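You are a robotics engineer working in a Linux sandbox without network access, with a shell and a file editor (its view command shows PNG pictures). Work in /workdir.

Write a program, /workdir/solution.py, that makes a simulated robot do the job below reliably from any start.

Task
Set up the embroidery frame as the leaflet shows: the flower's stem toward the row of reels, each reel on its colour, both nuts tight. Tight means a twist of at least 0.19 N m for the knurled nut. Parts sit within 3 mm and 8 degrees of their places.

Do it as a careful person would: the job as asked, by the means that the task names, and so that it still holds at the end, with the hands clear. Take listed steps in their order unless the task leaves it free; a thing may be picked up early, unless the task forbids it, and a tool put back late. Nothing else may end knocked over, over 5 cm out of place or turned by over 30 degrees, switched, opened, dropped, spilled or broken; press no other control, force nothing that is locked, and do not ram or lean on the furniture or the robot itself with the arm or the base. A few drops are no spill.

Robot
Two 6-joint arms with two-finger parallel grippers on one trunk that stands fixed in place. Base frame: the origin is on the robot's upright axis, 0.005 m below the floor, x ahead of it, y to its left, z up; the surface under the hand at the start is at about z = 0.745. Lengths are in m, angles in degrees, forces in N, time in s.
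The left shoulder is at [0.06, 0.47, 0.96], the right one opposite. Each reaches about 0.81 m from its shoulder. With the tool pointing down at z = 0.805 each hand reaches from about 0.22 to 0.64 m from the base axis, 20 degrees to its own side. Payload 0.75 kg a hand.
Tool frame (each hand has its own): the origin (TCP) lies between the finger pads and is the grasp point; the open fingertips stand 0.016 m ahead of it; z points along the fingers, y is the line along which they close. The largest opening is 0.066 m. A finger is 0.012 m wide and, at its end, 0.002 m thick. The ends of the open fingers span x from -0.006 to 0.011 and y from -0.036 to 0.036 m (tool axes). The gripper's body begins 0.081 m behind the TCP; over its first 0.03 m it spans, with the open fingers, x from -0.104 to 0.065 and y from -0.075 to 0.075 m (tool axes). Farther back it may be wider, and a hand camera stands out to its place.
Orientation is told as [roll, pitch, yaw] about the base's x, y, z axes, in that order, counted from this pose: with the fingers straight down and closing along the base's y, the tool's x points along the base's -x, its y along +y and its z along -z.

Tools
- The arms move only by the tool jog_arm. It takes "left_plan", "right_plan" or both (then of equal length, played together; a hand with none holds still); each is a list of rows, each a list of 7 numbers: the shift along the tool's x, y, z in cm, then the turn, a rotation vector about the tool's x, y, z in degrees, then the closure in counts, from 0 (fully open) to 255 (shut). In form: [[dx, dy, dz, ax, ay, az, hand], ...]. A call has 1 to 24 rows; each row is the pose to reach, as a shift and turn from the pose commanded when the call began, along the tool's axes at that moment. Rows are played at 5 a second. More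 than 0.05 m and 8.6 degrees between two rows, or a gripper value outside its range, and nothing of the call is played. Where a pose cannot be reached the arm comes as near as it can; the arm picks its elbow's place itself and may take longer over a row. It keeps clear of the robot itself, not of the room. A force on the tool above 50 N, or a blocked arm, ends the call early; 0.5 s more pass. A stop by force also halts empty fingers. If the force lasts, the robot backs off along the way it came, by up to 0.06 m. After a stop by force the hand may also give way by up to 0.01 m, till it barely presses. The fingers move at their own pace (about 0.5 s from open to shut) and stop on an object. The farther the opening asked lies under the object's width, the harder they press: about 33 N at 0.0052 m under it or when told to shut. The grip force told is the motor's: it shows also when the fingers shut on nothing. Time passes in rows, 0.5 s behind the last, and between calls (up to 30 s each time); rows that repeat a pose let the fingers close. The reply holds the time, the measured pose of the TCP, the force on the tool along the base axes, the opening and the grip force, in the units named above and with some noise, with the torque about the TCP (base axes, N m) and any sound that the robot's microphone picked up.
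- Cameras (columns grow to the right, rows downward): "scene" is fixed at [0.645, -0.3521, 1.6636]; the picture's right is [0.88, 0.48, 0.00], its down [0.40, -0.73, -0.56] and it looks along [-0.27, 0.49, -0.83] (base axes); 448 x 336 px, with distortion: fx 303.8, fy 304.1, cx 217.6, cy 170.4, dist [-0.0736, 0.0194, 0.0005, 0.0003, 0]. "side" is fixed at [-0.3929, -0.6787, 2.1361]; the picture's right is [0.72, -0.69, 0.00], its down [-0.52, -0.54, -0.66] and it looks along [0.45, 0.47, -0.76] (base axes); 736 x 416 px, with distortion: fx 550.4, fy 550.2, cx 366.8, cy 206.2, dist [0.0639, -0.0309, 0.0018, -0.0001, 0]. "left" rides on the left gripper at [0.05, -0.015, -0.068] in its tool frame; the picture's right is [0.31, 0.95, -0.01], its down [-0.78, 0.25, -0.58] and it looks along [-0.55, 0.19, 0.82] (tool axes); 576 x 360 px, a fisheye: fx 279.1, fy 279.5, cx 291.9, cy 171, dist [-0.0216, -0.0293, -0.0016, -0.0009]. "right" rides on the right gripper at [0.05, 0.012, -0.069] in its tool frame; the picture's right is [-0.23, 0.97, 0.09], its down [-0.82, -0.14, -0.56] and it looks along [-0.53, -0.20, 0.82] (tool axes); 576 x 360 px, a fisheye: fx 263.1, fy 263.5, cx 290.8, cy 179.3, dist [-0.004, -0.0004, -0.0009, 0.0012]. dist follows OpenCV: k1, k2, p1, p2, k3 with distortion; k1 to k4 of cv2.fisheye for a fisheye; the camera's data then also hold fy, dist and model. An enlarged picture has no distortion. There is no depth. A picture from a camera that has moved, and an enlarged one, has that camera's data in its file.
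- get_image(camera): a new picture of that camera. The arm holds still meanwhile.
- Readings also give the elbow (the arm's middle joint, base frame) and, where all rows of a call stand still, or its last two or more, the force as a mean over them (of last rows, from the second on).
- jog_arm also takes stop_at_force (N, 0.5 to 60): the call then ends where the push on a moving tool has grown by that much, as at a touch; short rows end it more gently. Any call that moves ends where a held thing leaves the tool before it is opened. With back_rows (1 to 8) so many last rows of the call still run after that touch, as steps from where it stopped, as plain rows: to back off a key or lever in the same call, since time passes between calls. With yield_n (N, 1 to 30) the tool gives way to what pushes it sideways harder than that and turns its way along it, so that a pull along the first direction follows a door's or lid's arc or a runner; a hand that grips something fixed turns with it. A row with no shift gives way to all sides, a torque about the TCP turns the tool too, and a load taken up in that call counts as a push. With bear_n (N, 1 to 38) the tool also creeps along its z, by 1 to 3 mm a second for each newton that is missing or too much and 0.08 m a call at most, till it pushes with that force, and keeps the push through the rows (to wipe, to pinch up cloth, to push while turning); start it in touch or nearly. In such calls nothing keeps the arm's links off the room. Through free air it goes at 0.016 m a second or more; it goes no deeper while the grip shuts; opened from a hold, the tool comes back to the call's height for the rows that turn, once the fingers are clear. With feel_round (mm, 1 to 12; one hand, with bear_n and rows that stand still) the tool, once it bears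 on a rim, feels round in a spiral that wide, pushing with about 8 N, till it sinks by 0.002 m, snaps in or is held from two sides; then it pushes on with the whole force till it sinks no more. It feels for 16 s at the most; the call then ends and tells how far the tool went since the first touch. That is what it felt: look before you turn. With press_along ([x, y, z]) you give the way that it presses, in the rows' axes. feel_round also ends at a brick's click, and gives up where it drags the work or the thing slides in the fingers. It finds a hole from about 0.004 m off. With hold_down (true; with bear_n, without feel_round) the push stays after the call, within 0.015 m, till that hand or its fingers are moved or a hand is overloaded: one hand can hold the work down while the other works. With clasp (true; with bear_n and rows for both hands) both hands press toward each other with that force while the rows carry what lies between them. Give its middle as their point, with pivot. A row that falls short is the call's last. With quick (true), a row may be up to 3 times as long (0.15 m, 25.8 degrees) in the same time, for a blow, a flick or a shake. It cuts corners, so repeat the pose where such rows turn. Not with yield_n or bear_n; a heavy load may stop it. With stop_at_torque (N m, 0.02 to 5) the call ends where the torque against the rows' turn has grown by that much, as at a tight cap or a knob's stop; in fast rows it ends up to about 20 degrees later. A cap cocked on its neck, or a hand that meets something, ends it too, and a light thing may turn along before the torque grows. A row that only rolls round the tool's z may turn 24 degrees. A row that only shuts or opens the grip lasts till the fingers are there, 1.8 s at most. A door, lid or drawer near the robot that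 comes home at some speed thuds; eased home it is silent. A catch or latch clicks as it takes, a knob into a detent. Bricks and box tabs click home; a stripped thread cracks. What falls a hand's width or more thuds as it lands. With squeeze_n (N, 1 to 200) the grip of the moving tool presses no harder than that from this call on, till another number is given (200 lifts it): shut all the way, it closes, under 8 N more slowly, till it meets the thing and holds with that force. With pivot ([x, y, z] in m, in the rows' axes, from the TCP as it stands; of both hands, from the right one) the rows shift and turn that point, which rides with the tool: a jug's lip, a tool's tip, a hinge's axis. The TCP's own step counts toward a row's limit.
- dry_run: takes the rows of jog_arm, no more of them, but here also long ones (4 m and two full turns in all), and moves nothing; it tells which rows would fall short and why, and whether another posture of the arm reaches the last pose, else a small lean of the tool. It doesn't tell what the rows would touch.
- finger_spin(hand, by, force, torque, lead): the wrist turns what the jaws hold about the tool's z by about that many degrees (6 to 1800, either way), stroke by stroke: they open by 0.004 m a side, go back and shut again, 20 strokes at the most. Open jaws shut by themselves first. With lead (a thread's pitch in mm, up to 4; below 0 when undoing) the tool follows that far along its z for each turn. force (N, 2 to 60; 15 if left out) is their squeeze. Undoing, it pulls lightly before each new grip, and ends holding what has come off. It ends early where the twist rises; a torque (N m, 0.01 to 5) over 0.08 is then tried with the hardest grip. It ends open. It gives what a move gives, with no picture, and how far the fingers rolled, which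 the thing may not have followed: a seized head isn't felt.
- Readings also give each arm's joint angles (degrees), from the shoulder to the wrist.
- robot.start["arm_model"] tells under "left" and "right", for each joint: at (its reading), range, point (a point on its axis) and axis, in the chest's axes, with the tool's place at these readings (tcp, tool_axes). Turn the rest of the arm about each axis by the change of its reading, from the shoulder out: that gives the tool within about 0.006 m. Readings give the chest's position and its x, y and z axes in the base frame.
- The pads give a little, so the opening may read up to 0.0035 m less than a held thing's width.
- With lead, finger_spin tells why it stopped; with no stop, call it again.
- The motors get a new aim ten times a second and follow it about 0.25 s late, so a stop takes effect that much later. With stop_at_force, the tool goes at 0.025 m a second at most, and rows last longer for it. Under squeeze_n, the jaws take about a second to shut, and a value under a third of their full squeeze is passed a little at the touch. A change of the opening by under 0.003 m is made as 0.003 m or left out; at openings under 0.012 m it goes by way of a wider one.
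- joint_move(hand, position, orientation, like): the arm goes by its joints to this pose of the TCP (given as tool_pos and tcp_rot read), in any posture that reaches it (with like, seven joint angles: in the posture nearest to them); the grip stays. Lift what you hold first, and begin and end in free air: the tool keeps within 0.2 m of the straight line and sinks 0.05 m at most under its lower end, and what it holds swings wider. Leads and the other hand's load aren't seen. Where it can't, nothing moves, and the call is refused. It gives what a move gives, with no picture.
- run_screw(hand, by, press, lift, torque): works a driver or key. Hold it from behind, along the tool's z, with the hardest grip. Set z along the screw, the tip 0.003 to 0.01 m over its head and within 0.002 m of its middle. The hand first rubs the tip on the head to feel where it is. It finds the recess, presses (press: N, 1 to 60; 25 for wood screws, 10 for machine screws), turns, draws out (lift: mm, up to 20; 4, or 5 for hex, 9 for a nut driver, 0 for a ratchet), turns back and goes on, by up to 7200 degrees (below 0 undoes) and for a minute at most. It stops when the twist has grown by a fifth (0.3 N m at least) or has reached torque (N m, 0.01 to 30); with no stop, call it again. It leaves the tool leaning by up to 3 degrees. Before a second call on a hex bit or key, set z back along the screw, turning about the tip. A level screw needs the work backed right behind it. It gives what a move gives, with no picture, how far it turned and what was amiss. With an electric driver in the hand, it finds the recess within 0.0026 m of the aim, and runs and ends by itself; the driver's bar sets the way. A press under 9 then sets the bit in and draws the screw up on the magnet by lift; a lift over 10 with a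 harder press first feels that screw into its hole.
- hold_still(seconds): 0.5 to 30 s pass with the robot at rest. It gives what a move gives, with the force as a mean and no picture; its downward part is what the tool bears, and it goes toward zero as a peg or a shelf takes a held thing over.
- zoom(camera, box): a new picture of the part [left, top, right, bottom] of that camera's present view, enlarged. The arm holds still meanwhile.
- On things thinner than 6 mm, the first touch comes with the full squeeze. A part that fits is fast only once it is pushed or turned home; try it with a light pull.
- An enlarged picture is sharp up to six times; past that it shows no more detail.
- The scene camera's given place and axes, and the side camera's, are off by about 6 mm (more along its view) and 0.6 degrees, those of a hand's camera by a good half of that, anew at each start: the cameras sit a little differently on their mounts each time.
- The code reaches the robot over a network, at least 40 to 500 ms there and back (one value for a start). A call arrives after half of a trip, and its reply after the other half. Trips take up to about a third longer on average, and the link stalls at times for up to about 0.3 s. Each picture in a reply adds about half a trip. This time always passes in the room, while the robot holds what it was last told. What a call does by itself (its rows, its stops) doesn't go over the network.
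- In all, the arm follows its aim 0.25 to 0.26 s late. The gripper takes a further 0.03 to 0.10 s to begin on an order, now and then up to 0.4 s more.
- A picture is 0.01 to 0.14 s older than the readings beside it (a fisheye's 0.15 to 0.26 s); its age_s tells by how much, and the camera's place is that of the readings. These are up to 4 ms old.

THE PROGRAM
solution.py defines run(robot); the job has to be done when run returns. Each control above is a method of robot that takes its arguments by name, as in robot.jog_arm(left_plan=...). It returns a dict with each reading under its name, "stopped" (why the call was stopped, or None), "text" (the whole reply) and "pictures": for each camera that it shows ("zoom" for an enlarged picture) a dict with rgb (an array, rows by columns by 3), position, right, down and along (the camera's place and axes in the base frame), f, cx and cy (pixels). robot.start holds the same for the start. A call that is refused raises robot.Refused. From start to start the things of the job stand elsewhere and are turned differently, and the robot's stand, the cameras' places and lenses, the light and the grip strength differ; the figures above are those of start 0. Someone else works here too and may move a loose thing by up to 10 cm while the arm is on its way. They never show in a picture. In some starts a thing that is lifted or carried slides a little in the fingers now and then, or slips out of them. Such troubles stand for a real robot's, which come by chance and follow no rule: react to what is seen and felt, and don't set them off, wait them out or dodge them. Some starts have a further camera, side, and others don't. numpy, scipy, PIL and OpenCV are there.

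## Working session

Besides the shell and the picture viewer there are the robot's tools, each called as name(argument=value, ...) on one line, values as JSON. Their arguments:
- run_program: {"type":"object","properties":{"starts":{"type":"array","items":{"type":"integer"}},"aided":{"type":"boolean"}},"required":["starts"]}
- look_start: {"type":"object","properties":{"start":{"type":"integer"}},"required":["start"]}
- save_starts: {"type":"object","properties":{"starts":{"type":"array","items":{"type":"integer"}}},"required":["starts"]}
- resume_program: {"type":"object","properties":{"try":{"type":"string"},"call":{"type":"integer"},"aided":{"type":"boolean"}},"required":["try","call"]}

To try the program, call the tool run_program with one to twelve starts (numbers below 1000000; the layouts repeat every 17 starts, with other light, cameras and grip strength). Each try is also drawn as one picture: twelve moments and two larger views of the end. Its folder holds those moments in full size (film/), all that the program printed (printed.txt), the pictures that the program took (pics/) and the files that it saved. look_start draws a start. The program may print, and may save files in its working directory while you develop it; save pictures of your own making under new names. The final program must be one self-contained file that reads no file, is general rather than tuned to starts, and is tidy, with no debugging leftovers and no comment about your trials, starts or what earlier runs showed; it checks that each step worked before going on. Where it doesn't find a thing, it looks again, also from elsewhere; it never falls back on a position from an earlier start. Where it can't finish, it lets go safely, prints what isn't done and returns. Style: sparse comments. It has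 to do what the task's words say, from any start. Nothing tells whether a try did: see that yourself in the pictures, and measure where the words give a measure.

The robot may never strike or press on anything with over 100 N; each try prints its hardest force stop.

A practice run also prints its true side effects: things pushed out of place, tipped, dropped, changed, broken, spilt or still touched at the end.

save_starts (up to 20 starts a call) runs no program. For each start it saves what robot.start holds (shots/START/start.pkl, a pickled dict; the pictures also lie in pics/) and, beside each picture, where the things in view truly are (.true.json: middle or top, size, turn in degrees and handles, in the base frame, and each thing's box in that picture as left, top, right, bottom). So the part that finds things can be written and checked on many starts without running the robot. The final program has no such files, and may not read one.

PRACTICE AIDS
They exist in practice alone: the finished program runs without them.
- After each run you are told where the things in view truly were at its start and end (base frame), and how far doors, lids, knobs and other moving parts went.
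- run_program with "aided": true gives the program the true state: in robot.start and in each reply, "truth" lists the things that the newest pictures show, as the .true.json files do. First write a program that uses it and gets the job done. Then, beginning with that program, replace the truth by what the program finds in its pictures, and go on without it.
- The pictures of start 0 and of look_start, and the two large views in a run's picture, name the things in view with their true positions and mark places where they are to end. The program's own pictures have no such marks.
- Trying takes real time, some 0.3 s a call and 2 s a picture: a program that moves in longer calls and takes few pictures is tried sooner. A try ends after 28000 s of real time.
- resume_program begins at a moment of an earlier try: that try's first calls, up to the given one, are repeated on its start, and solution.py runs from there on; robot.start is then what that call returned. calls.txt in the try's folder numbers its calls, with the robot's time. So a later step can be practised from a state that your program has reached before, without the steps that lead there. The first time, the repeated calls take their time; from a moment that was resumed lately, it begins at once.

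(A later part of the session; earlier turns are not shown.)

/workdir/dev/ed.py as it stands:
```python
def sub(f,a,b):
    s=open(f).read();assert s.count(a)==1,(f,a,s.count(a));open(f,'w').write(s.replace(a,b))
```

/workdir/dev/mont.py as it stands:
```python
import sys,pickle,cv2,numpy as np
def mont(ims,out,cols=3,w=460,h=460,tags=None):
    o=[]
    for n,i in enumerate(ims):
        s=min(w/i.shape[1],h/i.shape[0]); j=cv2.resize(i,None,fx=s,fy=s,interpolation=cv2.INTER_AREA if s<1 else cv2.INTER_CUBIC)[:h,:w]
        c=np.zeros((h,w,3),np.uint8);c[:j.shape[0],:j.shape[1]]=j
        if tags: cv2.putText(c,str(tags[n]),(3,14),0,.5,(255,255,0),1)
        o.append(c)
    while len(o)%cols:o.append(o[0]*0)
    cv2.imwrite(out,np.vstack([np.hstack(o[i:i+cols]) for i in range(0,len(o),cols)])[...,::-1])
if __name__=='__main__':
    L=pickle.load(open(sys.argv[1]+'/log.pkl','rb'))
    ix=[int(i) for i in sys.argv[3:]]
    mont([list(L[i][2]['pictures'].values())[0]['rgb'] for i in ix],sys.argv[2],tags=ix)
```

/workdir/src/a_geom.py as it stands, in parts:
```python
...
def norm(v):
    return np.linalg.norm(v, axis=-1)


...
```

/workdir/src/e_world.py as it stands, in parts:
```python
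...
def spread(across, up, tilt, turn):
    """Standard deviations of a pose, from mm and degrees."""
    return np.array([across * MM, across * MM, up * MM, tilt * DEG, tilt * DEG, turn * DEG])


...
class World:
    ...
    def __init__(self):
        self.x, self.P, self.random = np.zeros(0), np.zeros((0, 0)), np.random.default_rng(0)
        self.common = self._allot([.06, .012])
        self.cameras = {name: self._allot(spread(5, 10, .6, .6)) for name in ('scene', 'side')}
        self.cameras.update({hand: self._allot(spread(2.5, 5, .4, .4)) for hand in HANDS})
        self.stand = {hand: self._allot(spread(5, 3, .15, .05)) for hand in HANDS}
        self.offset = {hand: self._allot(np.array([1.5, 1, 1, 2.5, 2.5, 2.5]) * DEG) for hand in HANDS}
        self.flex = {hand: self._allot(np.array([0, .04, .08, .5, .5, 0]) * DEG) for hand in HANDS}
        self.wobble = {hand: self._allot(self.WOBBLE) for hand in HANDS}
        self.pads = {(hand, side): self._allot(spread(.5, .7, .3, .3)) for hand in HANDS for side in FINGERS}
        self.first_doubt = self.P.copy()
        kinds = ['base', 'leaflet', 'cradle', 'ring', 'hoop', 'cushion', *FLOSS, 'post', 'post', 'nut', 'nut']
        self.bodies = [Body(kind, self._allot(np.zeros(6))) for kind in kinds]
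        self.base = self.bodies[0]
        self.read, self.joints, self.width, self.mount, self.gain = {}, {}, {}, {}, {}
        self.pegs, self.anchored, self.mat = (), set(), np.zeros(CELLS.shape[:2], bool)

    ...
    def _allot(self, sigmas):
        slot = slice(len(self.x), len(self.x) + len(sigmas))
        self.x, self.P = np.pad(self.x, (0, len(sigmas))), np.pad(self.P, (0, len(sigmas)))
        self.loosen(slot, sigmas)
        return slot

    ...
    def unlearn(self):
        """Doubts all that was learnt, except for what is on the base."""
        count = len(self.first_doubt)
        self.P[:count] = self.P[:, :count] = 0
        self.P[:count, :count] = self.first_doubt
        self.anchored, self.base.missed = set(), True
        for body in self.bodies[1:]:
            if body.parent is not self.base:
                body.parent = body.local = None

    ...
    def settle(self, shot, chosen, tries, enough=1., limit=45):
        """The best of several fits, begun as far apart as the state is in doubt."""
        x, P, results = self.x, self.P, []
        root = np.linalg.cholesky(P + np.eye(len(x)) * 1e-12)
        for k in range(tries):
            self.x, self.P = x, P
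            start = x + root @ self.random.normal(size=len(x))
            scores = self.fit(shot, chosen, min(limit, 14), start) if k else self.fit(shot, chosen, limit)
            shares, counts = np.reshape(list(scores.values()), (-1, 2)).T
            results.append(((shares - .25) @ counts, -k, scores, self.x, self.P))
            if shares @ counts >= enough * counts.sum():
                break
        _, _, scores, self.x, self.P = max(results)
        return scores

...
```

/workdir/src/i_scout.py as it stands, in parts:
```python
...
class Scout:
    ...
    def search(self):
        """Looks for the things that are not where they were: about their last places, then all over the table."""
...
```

```bash
cd /workdir && cat src/j_job.py; cat dev/hooks.py dev/x_res.py dev/build.sh dev/ed.py
```

```text
# ---------------------------------------------------------------- the job

SNUG, TIGHT = .13, (.29, .25, .21)
THREADED = ('post', 'cradle', 'ring')
# The points of the wide parts that each have to sink for the part to be on.
PROBES = {'cradle': circle(.09, 2), 'ring': circle(.09, 2), 'hoop': circle(.05, 4)}

# A part's place on the base, and the height of the pin or rim over which it goes there, in mm.
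Step = collections.namedtuple('Step', 'body at height mouth')


def weights(across, up, tilt, turn):
    return np.diag(1 / spread(across, up, tilt, turn))


def probes(body):
    return level(PROBES.get(body.kind, np.zeros((1, 2))), 0)


class Job(Scout):
    def __init__(self, robot):
        super().__init__(robot)
        self.tight = set()

    def align(self, arm, present, target, W, tries=5):
        """Corrects the arm until a pose that it carries is at the target, within the weights' reciprocals."""
        for k in range(tries):
            error = gap(present(), target)
            if norm(W @ error) < 1.2 + .15 * k:
                break
            arm.nudge(error, present()[:3, 3], W)
        return norm(W @ gap(present(), target)) < 3

    def shake(self, body, amount):
        """Allows for a held part having moved between the pads."""
        pad = inverse(self.world.pose(body)) @ self.world.pose(body.parent) @ pose(PAD)
        self.world.loosen(body.slot, np.array([1.5 * MM, .5 * MM, 1.5 * MM, 2 * DEG, 3 * DEG, 1.5 * DEG]) * amount, pad)

    def watch(self, arm, body, loosen):
        """Whether the hand's camera finds a part at its estimated place, or near it."""
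        shot = self.rig.picture(arm.hand)
        return body in self.study(shot) or Sight(self.world, shot).retrieve(body, loosen)

    def check_hold(self, arm, body, amount=1.):
        self.shake(body, amount)
        if arm.width < .003 or not self.watch(arm, body, lambda: self.shake(body, 3.5)):
            raise Trouble(f'the {body.kind} is not in the fingers as it should be')
        slide = self.world.x[body.slot]
        pad = apply(inverse(body.local), PAD)
        if norm(apply(twist(slide), pad) - pad) > .009 or norm(slide[3:5]) > 15 * DEG:
            raise Trouble(f'the {body.kind} has slid in the fingers')

    def clamp(self, arm, body, width):
        arm.grip(0)
        if abs(arm.width - width + .001) > .004:
            raise Trouble(f'the fingers closed to {arm.width / MM:.1f} mm on the {body.kind}')

    def pick(self, arm, body, carry):
        world = self.world
        relative = inverse(world.pose(body)) @ carry.source
        depth = (HEIGHT[body.kind] - HOLDS[body.kind][0] + 10 * np.sin(lean(carry.source))) * MM * world.scale

        def target():
            return world.pose(body) @ relative @ carry.grasp.tool

        def pad():
            return arm.tool @ pose(PAD)

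        self.travel(arm, raised(target(), depth + .02))
        arm.grip(carry.grasp.width + .012)
        world.jolt(body, spread(1.5, 0, 0, 1))
        if not self.watch(arm, body, lambda: world.jolt(body, spread(5, 0, 0, 5))):
            raise Trouble(f'the {body.kind} is not where it was')
        if norm(gap(target(), carry.source @ carry.grasp.tool)[:3]) > .015:
            return False
        arm.line(raised(target(), depth + .004))
        self.align(arm, pad, raised(target(), depth + .004) @ pose(PAD), weights(1.8, 4, 2, 3))
        arm.line(raised(target(), .001), .005)
        if not self.align(arm, pad, target() @ pose(PAD), weights(.9, .8, 2, 3), 7):
            raise Trouble(f'the fingers do not get round the {body.kind}')
        self.clamp(arm, body, carry.grasp.width)
        world.put(body, arm.hand, world.pose(body) @ relative, np.zeros(6))
        return True

    def move(self, arm, body, T):
        """The tool's pose that has a held part at T."""
        return T @ inverse(self.world.pose(body)) @ arm.tool

    def locate(self, arm, body, mouth):
        """Looks at a held part against the base, from further cameras if need be; tells whether it is in a mouth."""
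        world = self.world
        world.jolt(world.base, spread(.8, 0, 0, .35))
        self.check_hold(arm, body, .5)
        point = world.pose(body)[:3, 3]
        for camera in [HANDS[arm.hand == 'left']] + self.rig.fixed:
            if (camera in world.anchored and world.doubt(body, world.base, point) > .25 * MM
                    and world.in_sight(self.rig.lenses[camera], body) > .25 and self.caught(body, mouth()).any()):
                world.observe(self.rig.close_up(camera, point, .13 if body.kind in WALLS else .07))
        return not self.caught(body, mouth()).any()

    def caught(self, body, mouth):
        """How far the probes of a part that have not sunk into a mouth lie from their places; zero for the others."""
        miss = apply(self.world.pose(body), probes(body)) - apply(mouth, probes(body))
        return miss * (miss[:, 2] + norm(miss[:, :2]) > (.3 if body.kind == 'nut' else -1.5) * MM)[:, None]

    def thrust(self, arm, body, mouth, aside, accuracy):
        """Lines a part up over a mouth and lowers it by the shoulder alone, which is exact."""
        world = self.world
        arc = jacobian(arm.hand, arm.q, mouth()[:3, 3])[:, 1]
        arc /= arc[2]

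        def hover():
            return pose(mouth()[:3, 3] + [*aside, 0] + arc[:3] * .0055, rot(arc[3:] * .0055) @ mouth()[:3, :3])

        W = weights(accuracy, 2.5, 1, {1: 2, 2: .7 * accuracy}.get(HOLDS[body.kind][1], 15))
        W[[0, 1, 3, 4, 5], 2] = -(W @ arc)[[0, 1, 3, 4, 5]]
        if abs(gap(world.pose(body), hover())[2]) > .003:
            arm.line(self.move(arm, body, hover()), .005)
        if self.locate(arm, body, mouth):
            return True
        self.align(arm, lambda: world.pose(body), hover(), W, 9)
        sink = gap(world.pose(body), raised(mouth(), -.0065))[2]
        step = np.eye(6)[1] * sink / jacobian(arm.hand, arm.q, mouth()[:3, 3])[2, 1]
        arm.follow([arm.q + step * k / 5 for k in range(1, 6)], learn=False)
        return self.locate(arm, body, mouth)

    def coax(self, arm, body, mouth):
        """Slides a part that rests on the edge of a mouth toward its middle, pressing lightly."""
        T = self.world.pose(body)
        push, levers = -unit(self.caught(body, mouth()) * [1, 1, 0]), probes(body) @ T[:3, :3].T
        shift, turn = push.mean(0), np.cross(levers, push)[:, 2].sum() / ((levers ** 2).sum() + 1e-9)
        time = np.arange(1, 19)
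        ways, depths = np.interp(time, (0, 10, 18), (0, .0035, .001)), np.interp(time, (0, 10, 18), (.0005, .0025, .006))
        arm.along([pose(shift * way - UP * depth) @ turned(arm.tool, T[:3, 3], turn * way)
                   for way, depth in zip(ways, depths)], learn=False)
        self.locate(arm, body, mouth)

    def enter(self, arm, body, goal, drop):
        """Starts a part on its pins or in its recess, and takes it past the shoulder below the rods' threads."""
        stages = [(drop, .4, iter(np.vstack([np.zeros((3, 2)), circle(1.5 * MM, 5)])))]
        if body.kind in THREADED:
            asides = np.vstack([np.zeros((3, 2)), circle(.5 * MM, 5), circle(.8 * MM, 4)])
            stages.append((drop - THREAD * MM * self.world.scale, .28, iter(asides)))
        while left := [stage for stage in stages if self.caught(body, goal(stage[0])).any()]:
            height, accuracy, asides = left[0]
            aside, mouth = next(asides, None), functools.partial(goal, height)
            if aside is None:
                raise Trouble(f'the {body.kind} does not go on')
            if not self.thrust(arm, body, mouth, aside, accuracy):
                self.coax(arm, body, mouth)

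    def release(self, arm, body, parent, T):
        world = self.world
        short = max(gap(T, world.pose(body))[2], 0) / MM
        arm.grip(arm.width + .012)
        world.put(body, parent, T, spread(1.5, 1 + short, 1, 2) if parent else spread(2, 0, 0, 2))
        arm.line(above(arm.hand, arm.tool, .05), .007)
        world.jolt(world.base, spread(1, 0, 0, .4) * bool(parent))
        if not self.watch(arm, body, lambda: world.jolt(body, spread(3, 6, 3, 4) if parent else spread(8, 0, 0, 8))):
            raise Trouble(f'the {body.kind} is not where it was put')

    def lower(self, arm, body, T):
        for _ in range(3):
            arm.line(self.move(arm, body, raised(T, -.001)), .004, learn=False)
            if gap(T, self.world.pose(body))[2] < .002:
                break

    def turn(self, arm, nut, angle, step, torque, shift=np.zeros(3)):
        """Screws a held nut down by an angle, bearing on the base; tells whether the twist rose to the torque."""
        parts = np.linspace(0, 1, max(round(angle / step), 1) + 1)[1:]
        point = self.world.pose(nut)[:3, 3]
        sinks = PITCH * MM * angle / (2 * np.pi) * parts + np.minimum(np.arange(len(parts)) + 1, 3) * MM
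        if lean(arm.tool) > 175.5 * DEG:
            path = arm.q + np.outer(parts * angle, np.eye(6)[5])
            path[:, 1] -= sinks / jacobian(arm.hand, arm.q, point)[2, 1]
            return arm.follow(path, learn=False, stop_at_torque=torque)
        return arm.along([pose(shift * part - UP * sink) @ turned(arm.tool, point, -angle * part)
                          for part, sink in zip(parts, sinks)], learn=False, stop_at_torque=torque)

    def tighten(self, step):
        """Runs a nut down in strokes until it is snug, then turns it on slowly until it is tight."""
        world, nut = self.world, step.body
        arm, first, notches = self.planner.stroke(self.arms.values(), nut, self.seat(step))
        width, home, snug, stops = 2 * RADIUS['nut'] * MM * world.scale, world.pose(nut)[:3, 3], False, 0

        def start(notch=0):
            return pose(world.pose(nut)[:3, 3], rot_z(-notch * NOTCH)) @ first

        def look():
            world.jolt(world.base, spread(1.5, 0, 0, 3 if stops else .7))
            world.jolt(nut, spread(.25, .3 + notches / 50, .1, 0))
            if not self.watch(arm, nut, lambda: world.jolt(nut, spread(1, 3, 3, 0))):
                raise Trouble('the nut is not on its rod')

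        self.travel(self.use(arm.hand), raised(start(notches // 2), .03))
        arm.grip(width + .014)
        look()
        arm.line(raised(start(notches // 2), .003), .005)
        for _ in range(12 + 600 // notches):
            done = round((heading(first @ inverse(arm.tool)) + 2 * NOTCH) % (2 * np.pi) / NOTCH) - 2
            arm.along([raised(start(k), .003) for k in range(done, 0, -1)] + [start()])
            look()
            if not self.align(arm, lambda: arm.tool @ pose(PAD), start() @ pose(PAD), weights(.9, 1, 1.2, 6)):
                continue
            self.clamp(arm, nut, width)
            if snug and self.sits(step):
                if self.turn(arm, nut, min(notches * NOTCH, 24 * DEG), 1.5 * DEG, TIGHT[:stops][-1]):
                    self.tight.add(nut)
                snug = False
            else:
                drift = np.clip(home - world.pose(nut)[:3, 3], -.002, .002) * [1, 1, 0]
                snug = self.turn(arm, nut, notches * NOTCH, NOTCH, SNUG + .05 * bool(snug), drift)
                stops = stops + 1 if snug else 0
            arm.grip(width + .014)
            if not arm.synchronous:
                arm.synchronise()
            if nut in self.tight:
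                arm.line(above(arm.hand, arm.tool, .05), .007)
                return look()
        raise Trouble('the nut does not get tight')

    def seat(self, step):
        return self.world.pose(self.world.base) @ pose(np.array([*step.at, step.height]) * MM * self.world.scale)

    def sits(self, step):
        body = step.body
        if not body.known or body.missed or body.parent is not self.world.base:
            return False
        T = inverse(self.seat(step)) @ self.world.pose(body)
        period = 2 * np.pi / HOLDS[body.kind][1]
        return (norm(T[:2, 3]) < .003 and T[2, 3] < .0022 and lean(T) < 5 * DEG
                and (body.kind not in WALLS or lean(T) < 1.8 * DEG and abs(wrap(heading(T), period)) < 5 * DEG))

    def done(self, step):
        return self.sits(step) and (step.body.kind != 'nut' or step.body in self.tight)

    def advance(self, step):
        """Does the next thing that a step needs."""
        world, body = self.world, step.body
        drop = (step.mouth - step.height) * MM * world.scale
        nearest = min(turns(self.seat(step), HOLDS[body.kind][1]), key=lambda T: norm(gap(T, world.pose(body))))
        miss = apply(world.pose(body), probes(body)) - apply(nearest, probes(body))
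        started = body.kind in (*THREADED, 'nut') and (np.abs(miss) < [.003, .003, drop + MM]).all()
        if body.kind == 'nut' and started:
            return self.tighten(step)
        lift = drop - LEAD_IN * MM if body.kind == 'nut' else 0
        carry, direct = self.planner.carry(body, raised(self.seat(step), lift))
        parent = world.base if started or carry.goal[2, 3] > world.table + .01 else None
        seat, former = inverse(world.pose(parent)) @ (nearest if started else carry.goal), body.parent
        arm = self.use(carry.hand)

        def goal(height):
            return raised(world.pose(parent) @ seat, height)

        if not self.pick(arm, body, carry):
            return
        source = world.pose(body)
        try:
            if not started:
                arm.line(above(arm.hand, arm.tool, .03), .006)
                self.check_hold(arm, body)
                self.travel(arm, self.move(arm, body, goal((drop - lift) * direct + .02)))
                self.check_hold(arm, body)
                if parent and parent.missed:
                    raise Trouble('the base is not where it was')
            if direct or started:
                self.enter(arm, body, goal, drop - lift)
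        except Trouble:
            if arm.width > .003 and not started:
                self.travel(arm, self.move(arm, body, raised(source, .02)))
                self.lower(arm, body, source)
                self.release(arm, body, former, source)
            raise
        if direct and body.kind == 'nut':
            self.turn(arm, body, self.planner.sweep(arm, body, arm.tool, -1) * NOTCH, NOTCH, SNUG)
        else:
            self.lower(arm, body, goal(0))
        self.release(arm, body, parent, goal(0))

    def let_go(self):
        for arm in self.arms.values():
            body = self.load(arm)
            if not arm.opening:
                arm.grip(arm.width + .012)
            if body:
                self.world.put(body, None, pose([*self.world.pose(body)[:2, 3], self.world.table]), np.zeros(6))
                body.missed = True

    def install(self, step):
        failures = 0
        for _ in range(12):
            try:
                self.search()
                if self.done(step):
                    return
                if not step.body.known:
                    raise Trouble(f'the {step.body.kind} is nowhere to be seen')
                self.advance(step)
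            except Trouble:
                failures += 1 if step.body.known else 3
                if failures > 5:
                    raise
                self.let_go()
                step.body.missed = True
                if failures in (2, 3) and not step.body.known or failures in (2, 4):
                    self.survey()
        raise Trouble(f'the {step.body.kind} does not stay at its place')

    def steps(self):
        world, middle, shelf = self.world, np.mean(RODS, 0), BOARD_TOP + HEIGHT['post']
        ears = shelf + HEIGHT['cradle']
        return [*(Step(*world.all(colour), at, BOARD_TOP, PEG_TOP) for colour, at in zip(world.pegs or FLOSS, PEGS)),
                Step(*world.all('cushion'), WELL, BOARD_TOP, WELL_TOP),
                *(Step(body, at, BOARD_TOP, ROD_TOP) for body, at in zip(world.all('post'), RODS)),
                Step(*world.all('cradle'), middle, shelf, ROD_TOP),
                Step(*world.all('hoop'), middle, shelf + LEDGE, shelf + RIM),
                Step(*world.all('ring'), middle, ears, ROD_TOP),
                *(Step(body, at, ears + HEIGHT['ring'], ROD_TOP) for body, at in zip(world.all('nut'), RODS))]

    def withdraw(self):
        self.let_go()
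        for arm in self.arms.values():
            with contextlib.suppress(Trouble):
                self.park(arm)


def run(robot):
    job = Job(robot)
    try:
        job.survey()
        for step in job.steps():
            job.install(step)
    except Trouble as trouble:
        print(f'Stopped: {trouble}.')
    job.withdraw()
    left = [step.body.kind + ' reel' * (step.body.kind in FLOSS) for step in job.steps() if not job.done(step)]
    print('Not done: ' + ', '.join(left) + '.' if left else 'The frame is set up.')


# ======== practice hooks (not in the final program)
import pickle, traceback, time, os, sys
np.set_printoptions(precision=1, suppress=True, linewidth=200)
cv2.setNumThreads(1)
NAMES={'hoop frame base':'base','frame post':'post','hoop cradle':'cradle','hooped flower embroidery':'hoop','clamp ring':'ring','yellow floss reel':'yellow','green floss reel':'green','pink floss reel':'pink','pincushion':'cushion','knurled nut':'nut','embroidery frame leaflet':'leaflet'}
U6=np.array([MM]*3+[DEG]*3)
class Recorder:
    def __init__(self, robot):
        self._r, self.start, self.Refused, self.log = robot, robot.start, robot.Refused, [('start', {}, robot.start)]
        self.truth=[];self.n=0;self.t=0
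    def __getattr__(self, name):
        def call(**k):
            try: r = getattr(self._r, name)(**k)
            except self.Refused as e:
                self.log.append((name, k, {'refused': str(e)})); dbg('REFUSED', name, e); raise
            self.n+=1;self.t=r.get('time_s',self.t)
            if r.get('pictures'):
                self.truth=r.get('truth',[])
                for t in self.truth:
                    if t['name'] in NAMES and t['tilt']>20 and (key:=(t['name'],round(t['centre'][0],2),round(t['centre'][1],2))) not in SEEN: SEEN.add(key);dbg('TIPPED',t['name'],t['centre'],t['tilt'])
            if r.get('stopped'): dbg('STOPPED',name,r['stopped'].split(';')[0])
            extra=[l for l in r['text'].split('\n') if l and not l.startswith(('left_','right_','time_s','chest')) and 'joints allow' not in l and 'stopped in' not in l]
            if name not in('get_image','zoom','joint_move') and (name!='jog_arm' or extra): dbg('TEXT',name,extra)
            self.log.append((name, k, r)); return r
        return call
REC = JOB = OUT = None;SEEN=set()
def dbg(*a):
    print(f'[{REC.n} {REC.t:.0f}s]',*a,file=OUT,flush=True)
def nm(it): return it if isinstance(it,str) else it.kind
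def true_of(b):
    w=JOB.world;T=w.pose(b);c=apply(T,UP*(ROD_TOP if b.kind=='base' else HEIGHT[b.kind])*MM*w.scale/2)
    ts=[t for t in REC.truth if NAMES.get(t['name'])==b.kind]
    if not ts: return None,c
    return min(ts,key=lambda t:norm(t['centre']-c)),c
def err(b):
    if not b.known: return 'unknown'
    t,c=true_of(b)
    if t is None: return ''
    tb,cb=true_of(JOB.world.base)
    if tb: JOB.off=cb-tb['centre']
    T=JOB.world.pose(b)
    return f"{b.kind} err {(c-t['centre']-getattr(JOB,'off',0))/MM} tilt {np.arccos(min(T[2,2],1))/DEG:.1f}/{t['tilt']}"+(f" yaw {heading(T)/DEG:.1f}/{t['yaw']}" if b.kind in WALLS else '')
def wrapm(cls,name,after=None,before=None):
    f=getattr(cls,name,None)
    if f is None: return
    def g(*a,**k):
        if before: before(*a,**k)
        r=f(*a,**k)
        if after: after(r,*a,**k)
        return r
    setattr(cls,name,g)
def snapshot():
    w=JOB.world;ix=lambda p:w.bodies.index(p) if isinstance(p,Body) else p
    return pickle.dumps(dict(w={k:v for k,v in w.__dict__.items() if k not in('bodies','base')},b=[(ix(b.parent),b.local) for b in w.bodies],missed=[b.missed for b in w.bodies],
        a={h:{k:v for k,v in a.__dict__.items() if k not in('rig','world')} for h,a in JOB.arms.items()},parked=JOB.parked,tight=[ix(b) for b in getattr(JOB,'tight',[])],lens={c:{k:v for k,v in s.__dict__.items() if k not in('soft','rgb')} for c,s in JOB.rig.lenses.items()},fixed=JOB.rig.fixed))
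def restore(robot,blob):
    global JOB
    d=pickle.loads(blob);rig=Rig.__new__(Rig);rig.robot,rig.world,rig.last,rig.fixed=robot,World(),{},d['fixed'];w=rig.world;w.__dict__.update(d['w'])
    for b,(p,l) in zip(w.bodies,d['b']): b.parent,b.local=w.bodies[p] if isinstance(p,int) else p,l
    for b,m in zip(w.bodies,d.get('missed',[])): b.missed=m
    w.base.solids=base_solids(w.pegs);rig.lenses={}
    for c,v in d['lens'].items(): s=rig.lenses[c]=Shot.__new__(Shot);s.__dict__.update(v)
    rig.arms={h:Arm(rig,h) for h in HANDS}
    for h,v in d['a'].items(): rig.arms[h].__dict__.update(v)
    real=globals()['Rig'];globals()['Rig']=lambda r:rig;JOB=Job(robot);globals()['Rig']=real;JOB.parked=d['parked'];JOB.tight={w.bodies[i] for i in d.get('tight',[])};return JOB
SNAP={}
def mark(tag): SNAP[('mark',REC.n)]=snapshot();dbg('=== MARK',tag)
def setjob(r,self,*a): globals()['JOB']=self
wrapm(Scout,'__init__',setjob)
for _n in('picture','close_up'): wrapm(Rig,_n,lambda *a,**k:JOB and SNAP.__setitem__(('pic',len(REC.log)-1),snapshot()))
wrapm(World,'observe',lambda r,w,sh,*a,**k:dbg('  see',sh.camera,'z' if sh.model is None else '',' '.join(f'{nm(k)[:4]}:{v[0]:.2f}/{v[1]}' for k,v in r.items()),*[f'| {err(b)} doubt {w.doubt(b,w.base,w.pose(b)[:3,3])/MM:.2f}' for b in w.bodies if b.known and b.parent in HANDS]))
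wrapm(Sight,'anchor',lambda r,s:dbg('  anchor',s.shot.camera,r))
wrapm(Sight,'find',lambda r,s,b,*a,**k:r and dbg('  found',b.kind,err(b) if b.kind!='leaflet' else ''))
wrapm(Planner,'carry',lambda r,p,b,*a,**k:dbg('carry',b.kind,r[0].hand,f'cost {r[0].cost:.1f} tilt {np.arcsin(-r[0].grasp.tool[2,0])/DEG:.0f}',r[1],r[0].goal[:3,3].round(3).tolist()))
wrapm(Arm,'nudge',None,lambda a,e,*x,**k:dbg('    nudge',e/U6))
wrapm(Arm,'grip',lambda r,a,*x,**k:dbg('  grip',a.hand,f'{a.opening/MM:.1f} -> {a.width/MM:.1f}',a.rig.last[a.hand+'_gripper_force']))
wrapm(Arm,'follow',lambda r,a,path,*x,**k:dbg('    moved',a.hand,len(path),'miss',gap(forward(a.hand,path[-1]),forward(a.hand,a.q))/U6,'F',a.rig.last[a.hand+'_contact_force']))
def seated(j,s):
    if not s.body.known: return 'unknown'
    return gap(j.seat(s),j.world.pose(s.body)@pose(R=rot_z(0 if s.body.kind=='hoop' else heading(j.world.pose(j.world.base))-heading(j.world.pose(s.body)))))/U6
wrapm(Job,'advance',lambda r,j,s:dbg('seat error',seated(j,s),j.done(s)),lambda j,s:mark('advance '+nm(s.body)))
def tn(b):
    t=true_of(b)[0];tb=true_of(JOB.world.base)[0]
    return t and (t['centre'][2],t['yaw'],t['tilt']),tb and (tb['centre'][:2],tb['yaw'])
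wrapm(Job,'turn',lambda r,j,arm,n,a,s,t,*x:dbg(f'turn {a/DEG:.0f} {t} stop {bool(r)} w {arm.width} Tz',j.rig.last[arm.hand+'_ft_torque'][2],'before',tn(n)))
wrapm(Planner,'stroke',lambda r,*a:dbg('stroke',r[0].hand,f'tilt {np.arcsin(-r[1][2,0])/DEG:.0f}',r[2]))
wrapm(Job,'release',lambda r,j,arm,b,*a,**k:dbg('placed',err(b),j.world.x[b.slot]/U6))
def rel(j,b,m):
    T=j.world.pose(b);v=T[:3,3]-SHOULDER[b.parent];return (apply(T,probes(b))-apply(m(),probes(b)))@rot_z(np.arctan2(v[1],v[0]))/MM
wrapm(Job,'thrust',lambda r,j,arm,b,m,a,acc:dbg('thrust',b.kind,acc,a/MM,r,*rel(j,b,m)))
wrapm(Job,'coax',lambda r,j,arm,b,m:dbg('coax',b.kind,not j.caught(b,m()).any(),*rel(j,b,m)))
wrapm(Sight,'retrieve',lambda r,s,b,*a:dbg('RETRIEVE',b.kind,r,err(b)))
wrapm(Scout,'survey',lambda r,s:dbg('surveyed',f'scale {s.world.scale:.3f}',sorted(s.world.anchored)),lambda s:dbg('SURVEY'))
wrapm(Scout,'study',lambda r,s,sh:(m:=[b.kind for b in s.world.bodies if b.missed and b.known]) and dbg('MISSED',m))
wrapm(Job,'enter',lambda *a,**k:dbg('entered'),lambda *a,**k:dbg('enter'))
_init=Trouble.__init__
Trouble.__init__=lambda self,*a:(_init(self,*a),dbg('TROUBLE',*a))[0]
_run = run
def run(robot):
    global REC, OUT
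    REC = Recorder(robot); t = time.time(); OUT=open('dbg.txt','w')
    try: _run(REC)
    except Exception: print(traceback.format_exc()[-150:]);dbg(traceback.format_exc())
    if JOB: mark('end')
    for l in REC.log:
        for p in l[2].get('pictures',{}).values(): p['rgb']=cv2.imencode('.png',p['rgb'])[1]
    pickle.dump(REC.log, open('log.pkl', 'wb'));pickle.dump(SNAP,open('snap.pkl','wb'))
    print('calls %d, real %.0f s, cpu %.0f s' % (REC.n,time.time() - t, time.process_time()))
def resume(robot):
    import glob
    for f in sorted(glob.glob('/workdir/runs/*/snap.pkl'))[::-1]:
        if f.split('/')[-2] in RES:
            run=f.split('/')[-2];n=RES[run]
            L=pickle.load(open(f.replace('snap','log'),'rb'))
            ref=[l[2] for l in L[:n+1] if 'left_tool_pos' in l[2]][-1]
            mine=robot.start if 'left_tool_pos' in robot.start else robot._r.hold_still(seconds=.5)
            if max(norm(np.subtract(ref[h+'_tool_pos'],mine[h+'_tool_pos'])) for h in HANDS)<.0006:
                return restore(robot,(lambda S:S.get(('mark',n)) or S['pic',n])(pickle.load(open(f,'rb'))))
    raise Exception('no snapshot')
#!/bin/bash
# usage: build.sh [extra files appended before the hooks]
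cd /workdir; cat src/*.py "$@" dev/hooks.py > solution.py; python3 -m py_compile solution.py
def sub(f,a,b):
    s=open(f).read();assert s.count(a)==1,(f,a,s.count(a));open(f,'w').write(s.replace(a,b))
```

```bash
cd /workdir && cat dev/fing3.py dev/off.py | head -80; ls runs | tail -20; python3 - <<'E'
import re,glob,numpy as np
for f in sorted(glob.glob('/workdir/runs/021*/dbg.txt')):
    L=open(f).read().split('\n');F=[];G=[]
    for a,b in zip(L,L[1:]):
        m=re.search(r'moved \w+ (\d+) miss .* F \[(.*)\]',b)
        if m:
            v=eval(m.group(2))
            (F if 'nudge' in a else G).append(v)
    F=np.array(F);G=np.array(G)
    print(f.split('/')[-2],len(F),np.percentile(np.linalg.norm(F,axis=1),[50,90,99,100]).round(1),'Fz',np.percentile(F[:,2],[0,1,50,99,100]).round(1),'| other',np.percentile(np.linalg.norm(G,axis=1),[50,90,99,100]).round(1))
E
```

```text
# how well single pictures place the camera against the fingers
exec(open('/workdir/dev/off.py').read())
np.set_printoptions(precision=1)
D=pickle.load(open('/tmp/fing.pkl','rb'));G={}
for d in D: G.setdefault((d['run'],d['hand']),[]).append(d)
dev=[];pads=[];sh_=[]
def fresh(h,d):
    w=World();w.mount[h]=d['mount']
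    for g in HANDS: q=joints_for(g,beside_shoulder(g,0,.35,1.05));w.moved(g,forward(g,q),q,d['width'])
    return w
for (run,h),ds in G.items():
    singles=[]
    for d in ds:
        if d['width']>.06:
            w=fresh(h,d);s=w.settle(Shot(h,d['pic']),[h],30);singles.append(w.x[w.cameras[h]][2]/MM)
    w=fresh(h,ds[0]);w.settle(Shot(h,ds[0]['pic']),[h],30);sc=[]
    for d in ds[1:]+ds:
        w.width[h]=d['width'];sc.append(w.settle(Shot(h,d['pic']),[h],5,.58).get(h,(0,0)))
    for d in ds: d['cam']=w.mount[h]@twist(w.x[w.cameras[h]])
    z=w.x[w.cameras[h]][2]/MM;dev+=list(np.array(singles)-z);p=np.r_[w.x[w.pads[h,-1]][:3],w.x[w.pads[h,1]][:3]]/MM;pads.append(p);sc=np.array(sc);sh_+=list(sc[:,0])
    if np.abs(np.array(singles)-z).max()>1.5 or np.abs(p).max()>.8: print(run,h,round(z,1),np.array(singles),p,sc.min(0).round(2).tolist())
print('depth dev',np.mean(dev).round(2),np.std(dev).round(2),'pads',np.mean(pads,0).round(2).tolist(),np.std(pads,0).round(2).tolist(),'share',np.quantile(sh_,[.01,.1,.5]).round(2).tolist())
if '-save' in sys.argv: pickle.dump(D,open('/tmp/fing.pkl','wb'))
import sys,pickle,time,glob;sys.path.insert(0,'/workdir/dev')
for f in sorted(glob.glob('/workdir/src/*.py')): exec(compile(open(f).read(),f,'exec'))
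from mont import mont
np.set_printoptions(precision=2,suppress=True,linewidth=200)
NAMES={'hoop frame base':'base','frame post':'post','hoop cradle':'cradle','hooped flower embroidery':'hoop','clamp ring':'ring','yellow floss reel':'yellow','green floss reel':'green','pink floss reel':'pink','pincushion':'cushion','knurled nut':'nut','embroidery frame leaflet':'leaflet'}
def load(run):
    L=pickle.load(open(f'/workdir/runs/{run}/log.pkl','rb'))
    for l in L:
        for p in l[2].get('pictures',{}).values():
            if p['rgb'].ndim<3: p['rgb']=cv2.imdecode(p['rgb'],1)
    return L
def snaps(run): return pickle.load(open(f'/workdir/runs/{run}/snap.pkl','rb'))
def world_of(blob):
    d=pickle.loads(blob);w=World();w.__dict__.update(d['w'])
    for b,(p,l) in zip(w.bodies,d['b']): b.parent,b.local=w.bodies[p] if isinstance(p,int) else p,l
    w.base.solids=base_solids(w.pegs);return w
def shot_of(L,i):
    c,p=list(L[i][2]['pictures'].items())[0];return Shot(L[i][1]['camera'],p)
class Fake:
    def __init__(s,L): s.start=L[0][2]
def truths(L):
    th={}
    for n,k,r in L:
        for t in r.get('truth',[]):
            if t['name'] in NAMES: th.setdefault((t['name'],tuple(np.round(t['centre'],2))),t)
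    return [(NAMES[t['name']],pose([*t['centre'][:2],t['foot_top_z'][0]],rot_z(t['yaw']*DEG)),t) for t in th.values()]
def draw(w,sh,z=1):
    items,pl,_=w.scene(sh);im=cv2.resize(sh.rgb,None,fx=z,fy=z,interpolation=cv2.INTER_CUBIC)
    E=Edges(sh,pl,[i for i,it in enumerate(items) if it is not None])
    if len(E.owner)==0: return im
    off,st=E.search(sh,4)
    for p,o in zip(E.pixels,np.abs(off).min(1)):
        cv2.circle(im,tuple(np.round((p+.5)*z-.5).astype(int)),1 if z<2 else 2,(0,255,0) if o<1 else (0,0,255) if o<5 else (255,0,0),-1)
    return im
def name(it): return it if isinstance(it,str) else it.kind
def fmt(sc): return ' '.join(f'{name(k)}:{v[0]:.2f}/{v[1]}' for k,v in sc.items())
020_start16
020_start2
020_start3
020_start4
020_start8
020_start9
021_start102
021_start103
021_start104
021_start105
021_start106
021_start108
021_start110
021_start111
021_start112
021_start114
021_start116
021_start118
022_start105
023_start105
021_start102 84 [ 6.7 14.7 20.5 20.9] Fz [-7.6 -7.4 -1.   3.8  4. ] | other [ 6.3 14.9 20.8 22.3]
021_start103 148 [ 8.7 18.3 25.3 26.6] Fz [-7.1 -6.8 -1.   6.   6.1] | other [ 8.4 24.8 31.8 34.5]
021_start104 211 [12.4 24.  28.2 28.8] Fz [-8.  -7.7 -0.7  4.9  5.5] | other [ 9.7 26.4 29.  31. ]
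021_start105 23 [ 5.  16.7 19.  19.2] Fz [-6.4 -6.2  0.5  4.3  4.5] | other [ 8.8 15.7 20.5 22. ]
021_start106 158 [ 7.9 21.3 27.6 28.9] Fz [-7.2 -6.4 -0.8  3.3  4.3] | other [ 7.3 25.  29.3 31. ]
021_start108 123 [ 6.7 13.7 21.8 23.9] Fz [-7.5 -7.2  0.2  4.4  4.5] | other [ 7.2 17.8 23.2 23.9]
021_start110 133 [ 8.6 18.9 26.8 27.4] Fz [-8.1 -6.9 -0.9  4.6  4.7] | other [ 8.3 23.7 28.7 29. ]
021_start111 78 [ 6.1 14.4 23.1 23.3] Fz [-6.6 -6.4 -1.4  3.7  4.5] | other [ 6.9 14.9 24.2 25.6]
021_start112 132 [ 7.6 20.6 24.7 25.2] Fz [-6.9 -6.7 -0.8  4.3  5.5] | other [ 7.1 24.8 26.4 28.5]
021_start114 129 [10.4 22.9 27.2 29.4] Fz [-6.3 -5.8 -1.1  6.6  7.1] | other [ 8.3 25.8 27.2 29.8]
021_start116 31 [ 4.9 17.  44.1 47. ] Fz [-6.2 -6.2  0.5 43.  45.7] | other [ 7.1 19.7 45.7 49.7]
021_start118 96 [ 7.4 14.8 24.1 24.2] Fz [-6.9 -6.4 -1.   4.   5.1] | other [ 7.  14.2 23.4 25.1]
```

```bash
cd /workdir && grep -h -B6 -A12 "STOPPED.*left the\|STOPPED.*slip\|STOPPED.*held" runs/021_start102/dbg.txt runs/021_start116/dbg.txt runs/020_start8/dbg.txt | cut -c1-220 | head -90
```

```text
[500 1005s]     moved left 1 miss [ 0.8 -0.   0.8 -0.1  0.1 -0.1] F [-0.8, 2.7, -2.0]
[500 1005s]     nudge [-0.6 -0.4 -1.1  0.1 -0.1 -0.1]
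[501 1006s]     moved left 1 miss [ 0.5 -0.4  0.8 -0.2 -0.1 -0.2] F [4.7, -10.2, -1.9]
[501 1006s]     nudge [-0.3  0.1 -1.5 -0.1  0.5 -0.1]
[502 1008s]     moved left 1 miss [ 0.5  0.2  0.  -0.2 -0.1  0.2] F [2.5, -5.0, 2.6]
[503 1009s]   grip left 0.0 -> 22.8 32.7
[504 1011s] STOPPED jog_arm stopped in row 7 (left hand): the held thing left the tool
[504 1011s] TROUBLE the left arm was stopped in row 7 (left hand): the held thing left the tool; the commanded pose is now the measured one
[505 1013s]   grip left 12.0 -> 12.0 0.0
[506 1015s]     moved left 7 miss [ 1.1  1.1 -5.6  0.6 -0.3  0.2] F [0.9, 0.4, -6.1]
[509 1025s]     moved left 33 miss [ 0.9 -0.2  0.5  0.1 -0.2  0.3] F [8.0, 0.8, 3.4]
[510 1026s]   grip left 66.0 -> 66.0 0.1
[511 1031s]     moved right 20 miss [ 3.1 -3.1 -2.  -0.2  0.2  0.1] F [-3.7, -7.0, -1.7]
[512 1031s]   see right  base:0.72/123 crad:0.54/50 ring:0.72/92 hoop:0.56/37 cush:0.15/14 pink:0.74/20 gree:0.18/11 yell:0.00/4 post:0.74/11 nut:0.73/4 nut:0.24/21 righ:0.81/35
[512 1031s]   found nut nut err [-0.1  0.6  0. ] tilt 0.0/0
[512 1031s] === MARK advance nut
[512 1031s] carry nut left cost 2.2 tilt 40 True [0.499, 0.104, 0.851]
[513 1037s]     moved right 19 miss [ 2.5  2.  -2.9 -0.1  0.7  0.6] F [7.0, -1.1, 2.8]
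[515 1046s]     moved left 39 miss [ 0.5 -0.4 -1.   0.3  0.  -0.2] F [-7.1, 15.3, 3.8]
--
[240 440s]     moved left 2 miss [-1.1  0.5 -0.9  0.1  0.1  0.2] F [3.1, -1.4, 5.1]
[241 441s]     moved left 4 miss [ 0.  -0.1 -0.  -0.  -0.2  0.5] F [-6.5, 0.4, 4.7]
[242 443s]   grip left 0.0 -> 7.1 33.3
[243 445s]     moved left 6 miss [ 1.2 -0.8  1.  -0.2 -0.1 -0.2] F [0.3, -0.4, -9.3]
[244 445s]   see left  crad:0.31/22 ring:0.00/3 left:0.84/19 | cradle err [-1.3 -0.4 -0.2] tilt 0.3/0 yaw -93.8/-94.0 doubt 2.60
[244 445s] RETRIEVE cradle True cradle err [0.2 0.3 0.2] tilt 0.3/0 yaw -93.7/-94.0
[245 448s] STOPPED jog_arm stopped in row 4 (left hand): the held thing left the tool
[245 448s] TROUBLE the left arm was stopped in row 4 (left hand): the held thing left the tool; the commanded pose is now the measured one
[246 449s]   grip left 12.0 -> 12.1 0.1
[247 451s]     moved left 4 miss [-0.2 -0.7 -0.9 -0.4  0.4 -0.4] F [1.0, -0.4, -7.6]
[249 455s]     moved left 15 miss [-0.5 -0.9  0.1  0.1 -0.   0.1] F [8.0, -2.4, 2.2]
[250 457s]   grip left 66.0 -> 66.0 0.1
[251 457s]   see left  base:0.65/96 crad:0.15/269 ring:0.82/167 post:0.58/25 left:0.93/50
[251 457s]   found cradle cradle err [ 0.9  1.1 -0.2] tilt 0.0/0 yaw 87.7/-92.0
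[251 457s] === MARK advance cradle
[251 457s] carry cradle left cost 1.5 tilt -9 True [0.438, 0.167, 0.822]
[252 464s]     moved left 22 miss [-0.9  2.5 -1.5  0.   0.1  0.3] F [1.7, -0.9, 5.2]
[253 466s]   grip left 20.3 -> 20.4 0.1
[254 466s]   see left  base:0.27/2 crad:0.70/75 ring:0.79/65 left:0.88/54
--
[259 468s]     moved left 4 miss [ 0.3  0.5  0.4  0.1  0.1 -0.1] F [2.5, -0.4, 3.0]
[259 468s]     nudge [-0.3 -0.6 -1.4 -0.1 -0.1  0.2]
[260 469s]     moved left 1 miss [ 0.1 -0.4  0.7  0.1 -0.   0.1] F [-3.4, 0.5, 3.4]
[261 470s]   grip left 0.0 -> 7.4 33.2
[262 473s]     moved left 6 miss [ 0.8 -0.  -1.3 -0.   0.   0.1] F [-1.2, 0.1, -8.6]
[263 473s]   see left  crad:0.84/241 ring:0.88/150 left:0.87/28 | cradle err [-1.2 -0.6  0.8] tilt 0.1/0 yaw -100.2/-101.0 doubt 0.70
[264 475s] STOPPED jog_arm stopped in row 6 (left hand): the held thing left the tool
[264 475s] TROUBLE the left arm was stopped in row 6 (left hand): the held thing left the tool; the commanded pose is now the measured one
[265 476s]   grip left 12.0 -> 12.0 0.0
[266 478s]     moved left 2 miss [-1.2  0.5 -3.4  0.1  0.4  0.1] F [-1.9, -0.3, -6.7]
[268 482s]     moved left 15 miss [-0.5  0.2  1.  -0.2 -0.1  0.3] F [9.6, -3.9, 2.3]
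[269 484s]   grip left 66.0 -> 66.0 0.0
[270 484s]   see left  base:0.81/46 crad:0.08/271 ring:0.89/178 post:0.72/9 left:0.99/41
[270 484s]   found cradle cradle err [-0.5 -0.   0.2] tilt 0.0/0 yaw 76.4/-104.0
[270 484s] === MARK advance cradle
[270 484s] carry cradle left cost 1.5 tilt -9 True [0.495, 0.052, 0.826]
[272 492s]     moved left 15 miss [ 0.3 -1.9 -0.3 -0.1  0.  -0.4] F [4.0, -0.3, 5.1]
[273 493s]   grip left 20.4 -> 20.0 0.1
[274 493s]   see left  crad:0.78/250 ring:0.99/27 left:0.99/40
```

```bash
cd /workdir && rm -rf /tmp/src_bak3 && cp -r src /tmp/src_bak3 && python3 - <<'E'
import sys;sys.path.insert(0,'dev')
from ed import sub
sub('src/e_world.py',"""            start = x + root @ self.random.normal(size=len(x))
""","""            start = (max(results)[3] if k > 5 and k % 2 else x) + root @ self.random.normal(size=len(x))
""")
sub('src/e_world.py',"""        self.anchored, self.base.missed = set(), True
""","""        for slot in self.pads.values():
            self.x[slot] = 0
        self.anchored, self.base.missed = set(), True
""")
sub('src/e_world.py',"self._allot(spread(.5, .7, .3, .3))","self._allot(spread(.35, .4, .3, .3))")
E
export OMP_NUM_THREADS=1 OPENBLAS_NUM_THREADS=1; time python3 dev/fing3.py
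```

```text
020_start1 right -1.5 [-1.9 -1.9 -1.9  4.1] [-0.1  0.1  0.1  0.  -0.1 -0.1] [0.47, 85.0]
021_start105 right 2.9 [2.5 2.5 2.5 9.6] [-0.   0.1  0.   0.1 -0.2  0. ] [0.42, 106.0]
021_start110 right 0.8 [0.1 0.2 0.2 6.4] [-0.1  0.2  0.1  0.1 -0.2 -0.1] [0.33, 84.0]
021_start114 right 1.3 [0.6 0.6 0.6 8. ] [-0.1  0.2  0.   0.1 -0.2 -0.1] [0.39, 103.0]
depth dev -0.39 1.02 pads [-0.01, 0.16, 0.01, 0.01, -0.18, -0.01] [0.06, 0.05, 0.07, 0.07, 0.05, 0.07] share [0.34, 0.55, 0.76]
real	2m56.878s
user	2m55.834s
sys	0m0.912s
```

```bash
cd /workdir && for s in 104 108; do grep -h "turn \|stroke\|MARK" runs/021_start$s/dbg.txt | awk '/advance nut/{f=1} f' | cut -c1-150 | sed 's/before//' | awk 'NR%2==1 || /True|MARK|stroke/' | head -75; done
```

```text
[352 574s] === MARK advance nut
[385 630s] === MARK advance nut
[385 630s] stroke left tilt 26 16
[402 664s] turn 120 0.13 stop False w 0.0225 Tz 0.12  ((0.849, -51.0, 0), ([0.479, -0.008], -107.0))
[417 692s] turn 120 0.13 stop False w 0.0224 Tz 0.13  ((0.848, 67.0, 0), ([0.481, -0.006], -107.0))
[433 721s] turn 120 0.13 stop False w 0.0224 Tz 0.19  ((0.847, -173.0, 0), ([0.482, -0.006], -107.0))
[448 749s] turn 120 0.13 stop False w 0.0224 Tz 0.14  ((0.846, -53.0, 0), ([0.483, -0.006], -107.0))
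[462 775s] turn 120 0.13 stop False w 0.0224 Tz 0.17  ((0.846, 66.0, 0), ([0.484, -0.006], -108.0))
[479 806s] turn 120 0.13 stop False w 0.0224 Tz 0.14  ((0.845, -174.0, 0), ([0.484, -0.006], -108.0))
[493 833s] turn 120 0.13 stop False w 0.0224 Tz 0.2  ((0.844, -54.0, 0), ([0.484, -0.006], -108.0))
[515 870s] turn 120 0.13 stop False w 0.0224 Tz 0.16  ((0.843, 66.0, 0), ([0.485, -0.005], -108.0))
[533 901s] turn 120 0.13 stop False w 0.0224 Tz 0.12  ((0.842, -174.0, 0), ([0.486, -0.004], -108.0))
[565 948s] turn 120 0.13 stop False w 0.0224 Tz 0.12  ((0.842, -55.0, 0), ([0.489, -0.005], -109.0))
[590 985s] turn 120 0.13 stop False w 0.0224 Tz 0.31  ((0.841, 65.0, 0), ([0.489, -0.003], -109.0))
[600 998s] turn 120 0.13 stop True w 0.0225 Tz -0.34  ((0.841, -54.0, 0), ([0.49, -0.003], -109.0))
[607 1005s] turn 24 0.29 stop True w 0.0224 Tz -0.16  ((0.841, -56.0, 0), ([0.491, -0.004], -108.0))
[611 1009s] === MARK advance nut
[639 1058s] turn 120 0.13 stop False w 0.0225 Tz 0.1  ((0.849, 150.0, 0), ([0.491, -0.004], -108.0))
[642 1061s] === MARK advance nut
[642 1061s] stroke right tilt -0 43
[662 1117s] turn 322 0.13 stop False w 0.0225 Tz 0.04  ((0.847, 70.0, 0), ([0.492, -0.003], -108.0))
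[681 1168s] turn 322 0.13 stop False w 0.0227 Tz 0.06  ((0.845, 144.0, 0), ([0.494, -0.003], -108.0))
[700 1221s] turn 322 0.13 stop False w 0.0224 Tz 0.01  ((0.843, -140.0, 0), ([0.494, -0.002], -107.0))
[716 1266s] turn 322 0.13 stop True w 0.0229 Tz -0.24  ((0.841, -70.0, 0), ([0.496, -0.003], -107.0))
[735 1293s] turn 322 0.13 stop True w 0.023 Tz -0.25  ((0.841, 134.0, 0), ([0.495, -0.004], -107.0))
[751 1313s] turn 322 0.13 stop True w 0.0226 Tz -0.23  ((0.841, 133.0, 0), ([0.495, -0.004], -107.0))
[769 1337s] turn 322 0.13 stop True w 0.0224 Tz -0.35  ((0.841, 120.0, 0), ([0.506, -0.004], -116.0))
[784 1357s] turn 322 0.13 stop True w 0.0225 Tz -0.36  ((0.841, 118.0, 0), ([0.505, -0.005], -117.0))
[793 1368s] turn 24 0.21 stop True w 0.0224 Tz -0.09  ((0.841, 118.0, 0), ([0.505, -0.006], -117.0))
[800 1383s] === MARK end
[383 685s] === MARK advance nut
[410 734s] === MARK advance nut
[410 734s] stroke left tilt -9 44
[422 772s] turn 330 0.13 stop False w 0.0235 Tz -0.01  ((0.848, 101.0, 0), ([0.42, 0.202], -75.0))
[441 831s] turn 330 0.13 stop False w 0.0231 Tz 0.02  ((0.846, 159.0, 0), ([0.422, 0.201], -76.0))
[459 890s] turn 330 0.13 stop False w 0.0231 Tz 0.0  ((0.844, -142.0, 0), ([0.422, 0.201], -76.0))
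[475 948s] turn 330 0.13 stop True w 0.0231 Tz -0.36  ((0.841, -83.0, 0), ([0.422, 0.201], -76.0))
[485 972s] turn 24 0.29 stop True w 0.0231 Tz -0.02  ((0.84, -3.0, 0), ([0.422, 0.201], -76.0))
[489 977s] === MARK advance nut
[514 1028s] === MARK advance nut
[514 1028s] stroke left tilt -9 44
[526 1065s] turn 330 0.13 stop False w 0.0238 Tz 0.03  ((0.848, -115.0, 0), ([0.423, 0.2], -76.0))
[542 1118s] turn 330 0.13 stop False w 0.0238 Tz 0.02  ((0.846, -55.0, 0), ([0.423, 0.198], -76.0))
[559 1176s] turn 330 0.13 stop False w 0.0238 Tz 0.03  ((0.844, 6.0, 0), ([0.423, 0.197], -77.0))
[582 1239s] turn 330 0.13 stop False w 0.0238 Tz 0.01  ((0.842, 66.0, 0), ([0.424, 0.196], -77.0))
[588 1256s] turn 330 0.13 stop True w 0.0238 Tz -0.2  ((0.841, 96.0, 0), ([0.424, 0.196], -77.0))
[596 1272s] turn 24 0.29 stop False w 0.0231 Tz 0.29  ((0.84, 66.0, 0), ([0.423, 0.195], -77.0))
[601 1278s] turn 330 0.13 stop True w 0.0235 Tz -0.29  ((0.84, 58.0, 0), ([0.424, 0.194], -77.0))
[608 1289s] turn 24 0.25 stop True w 0.0235 Tz -0.09  ((0.84, 49.0, 0), ([0.43, 0.198], -83.0))
[616 1310s] === MARK end
```

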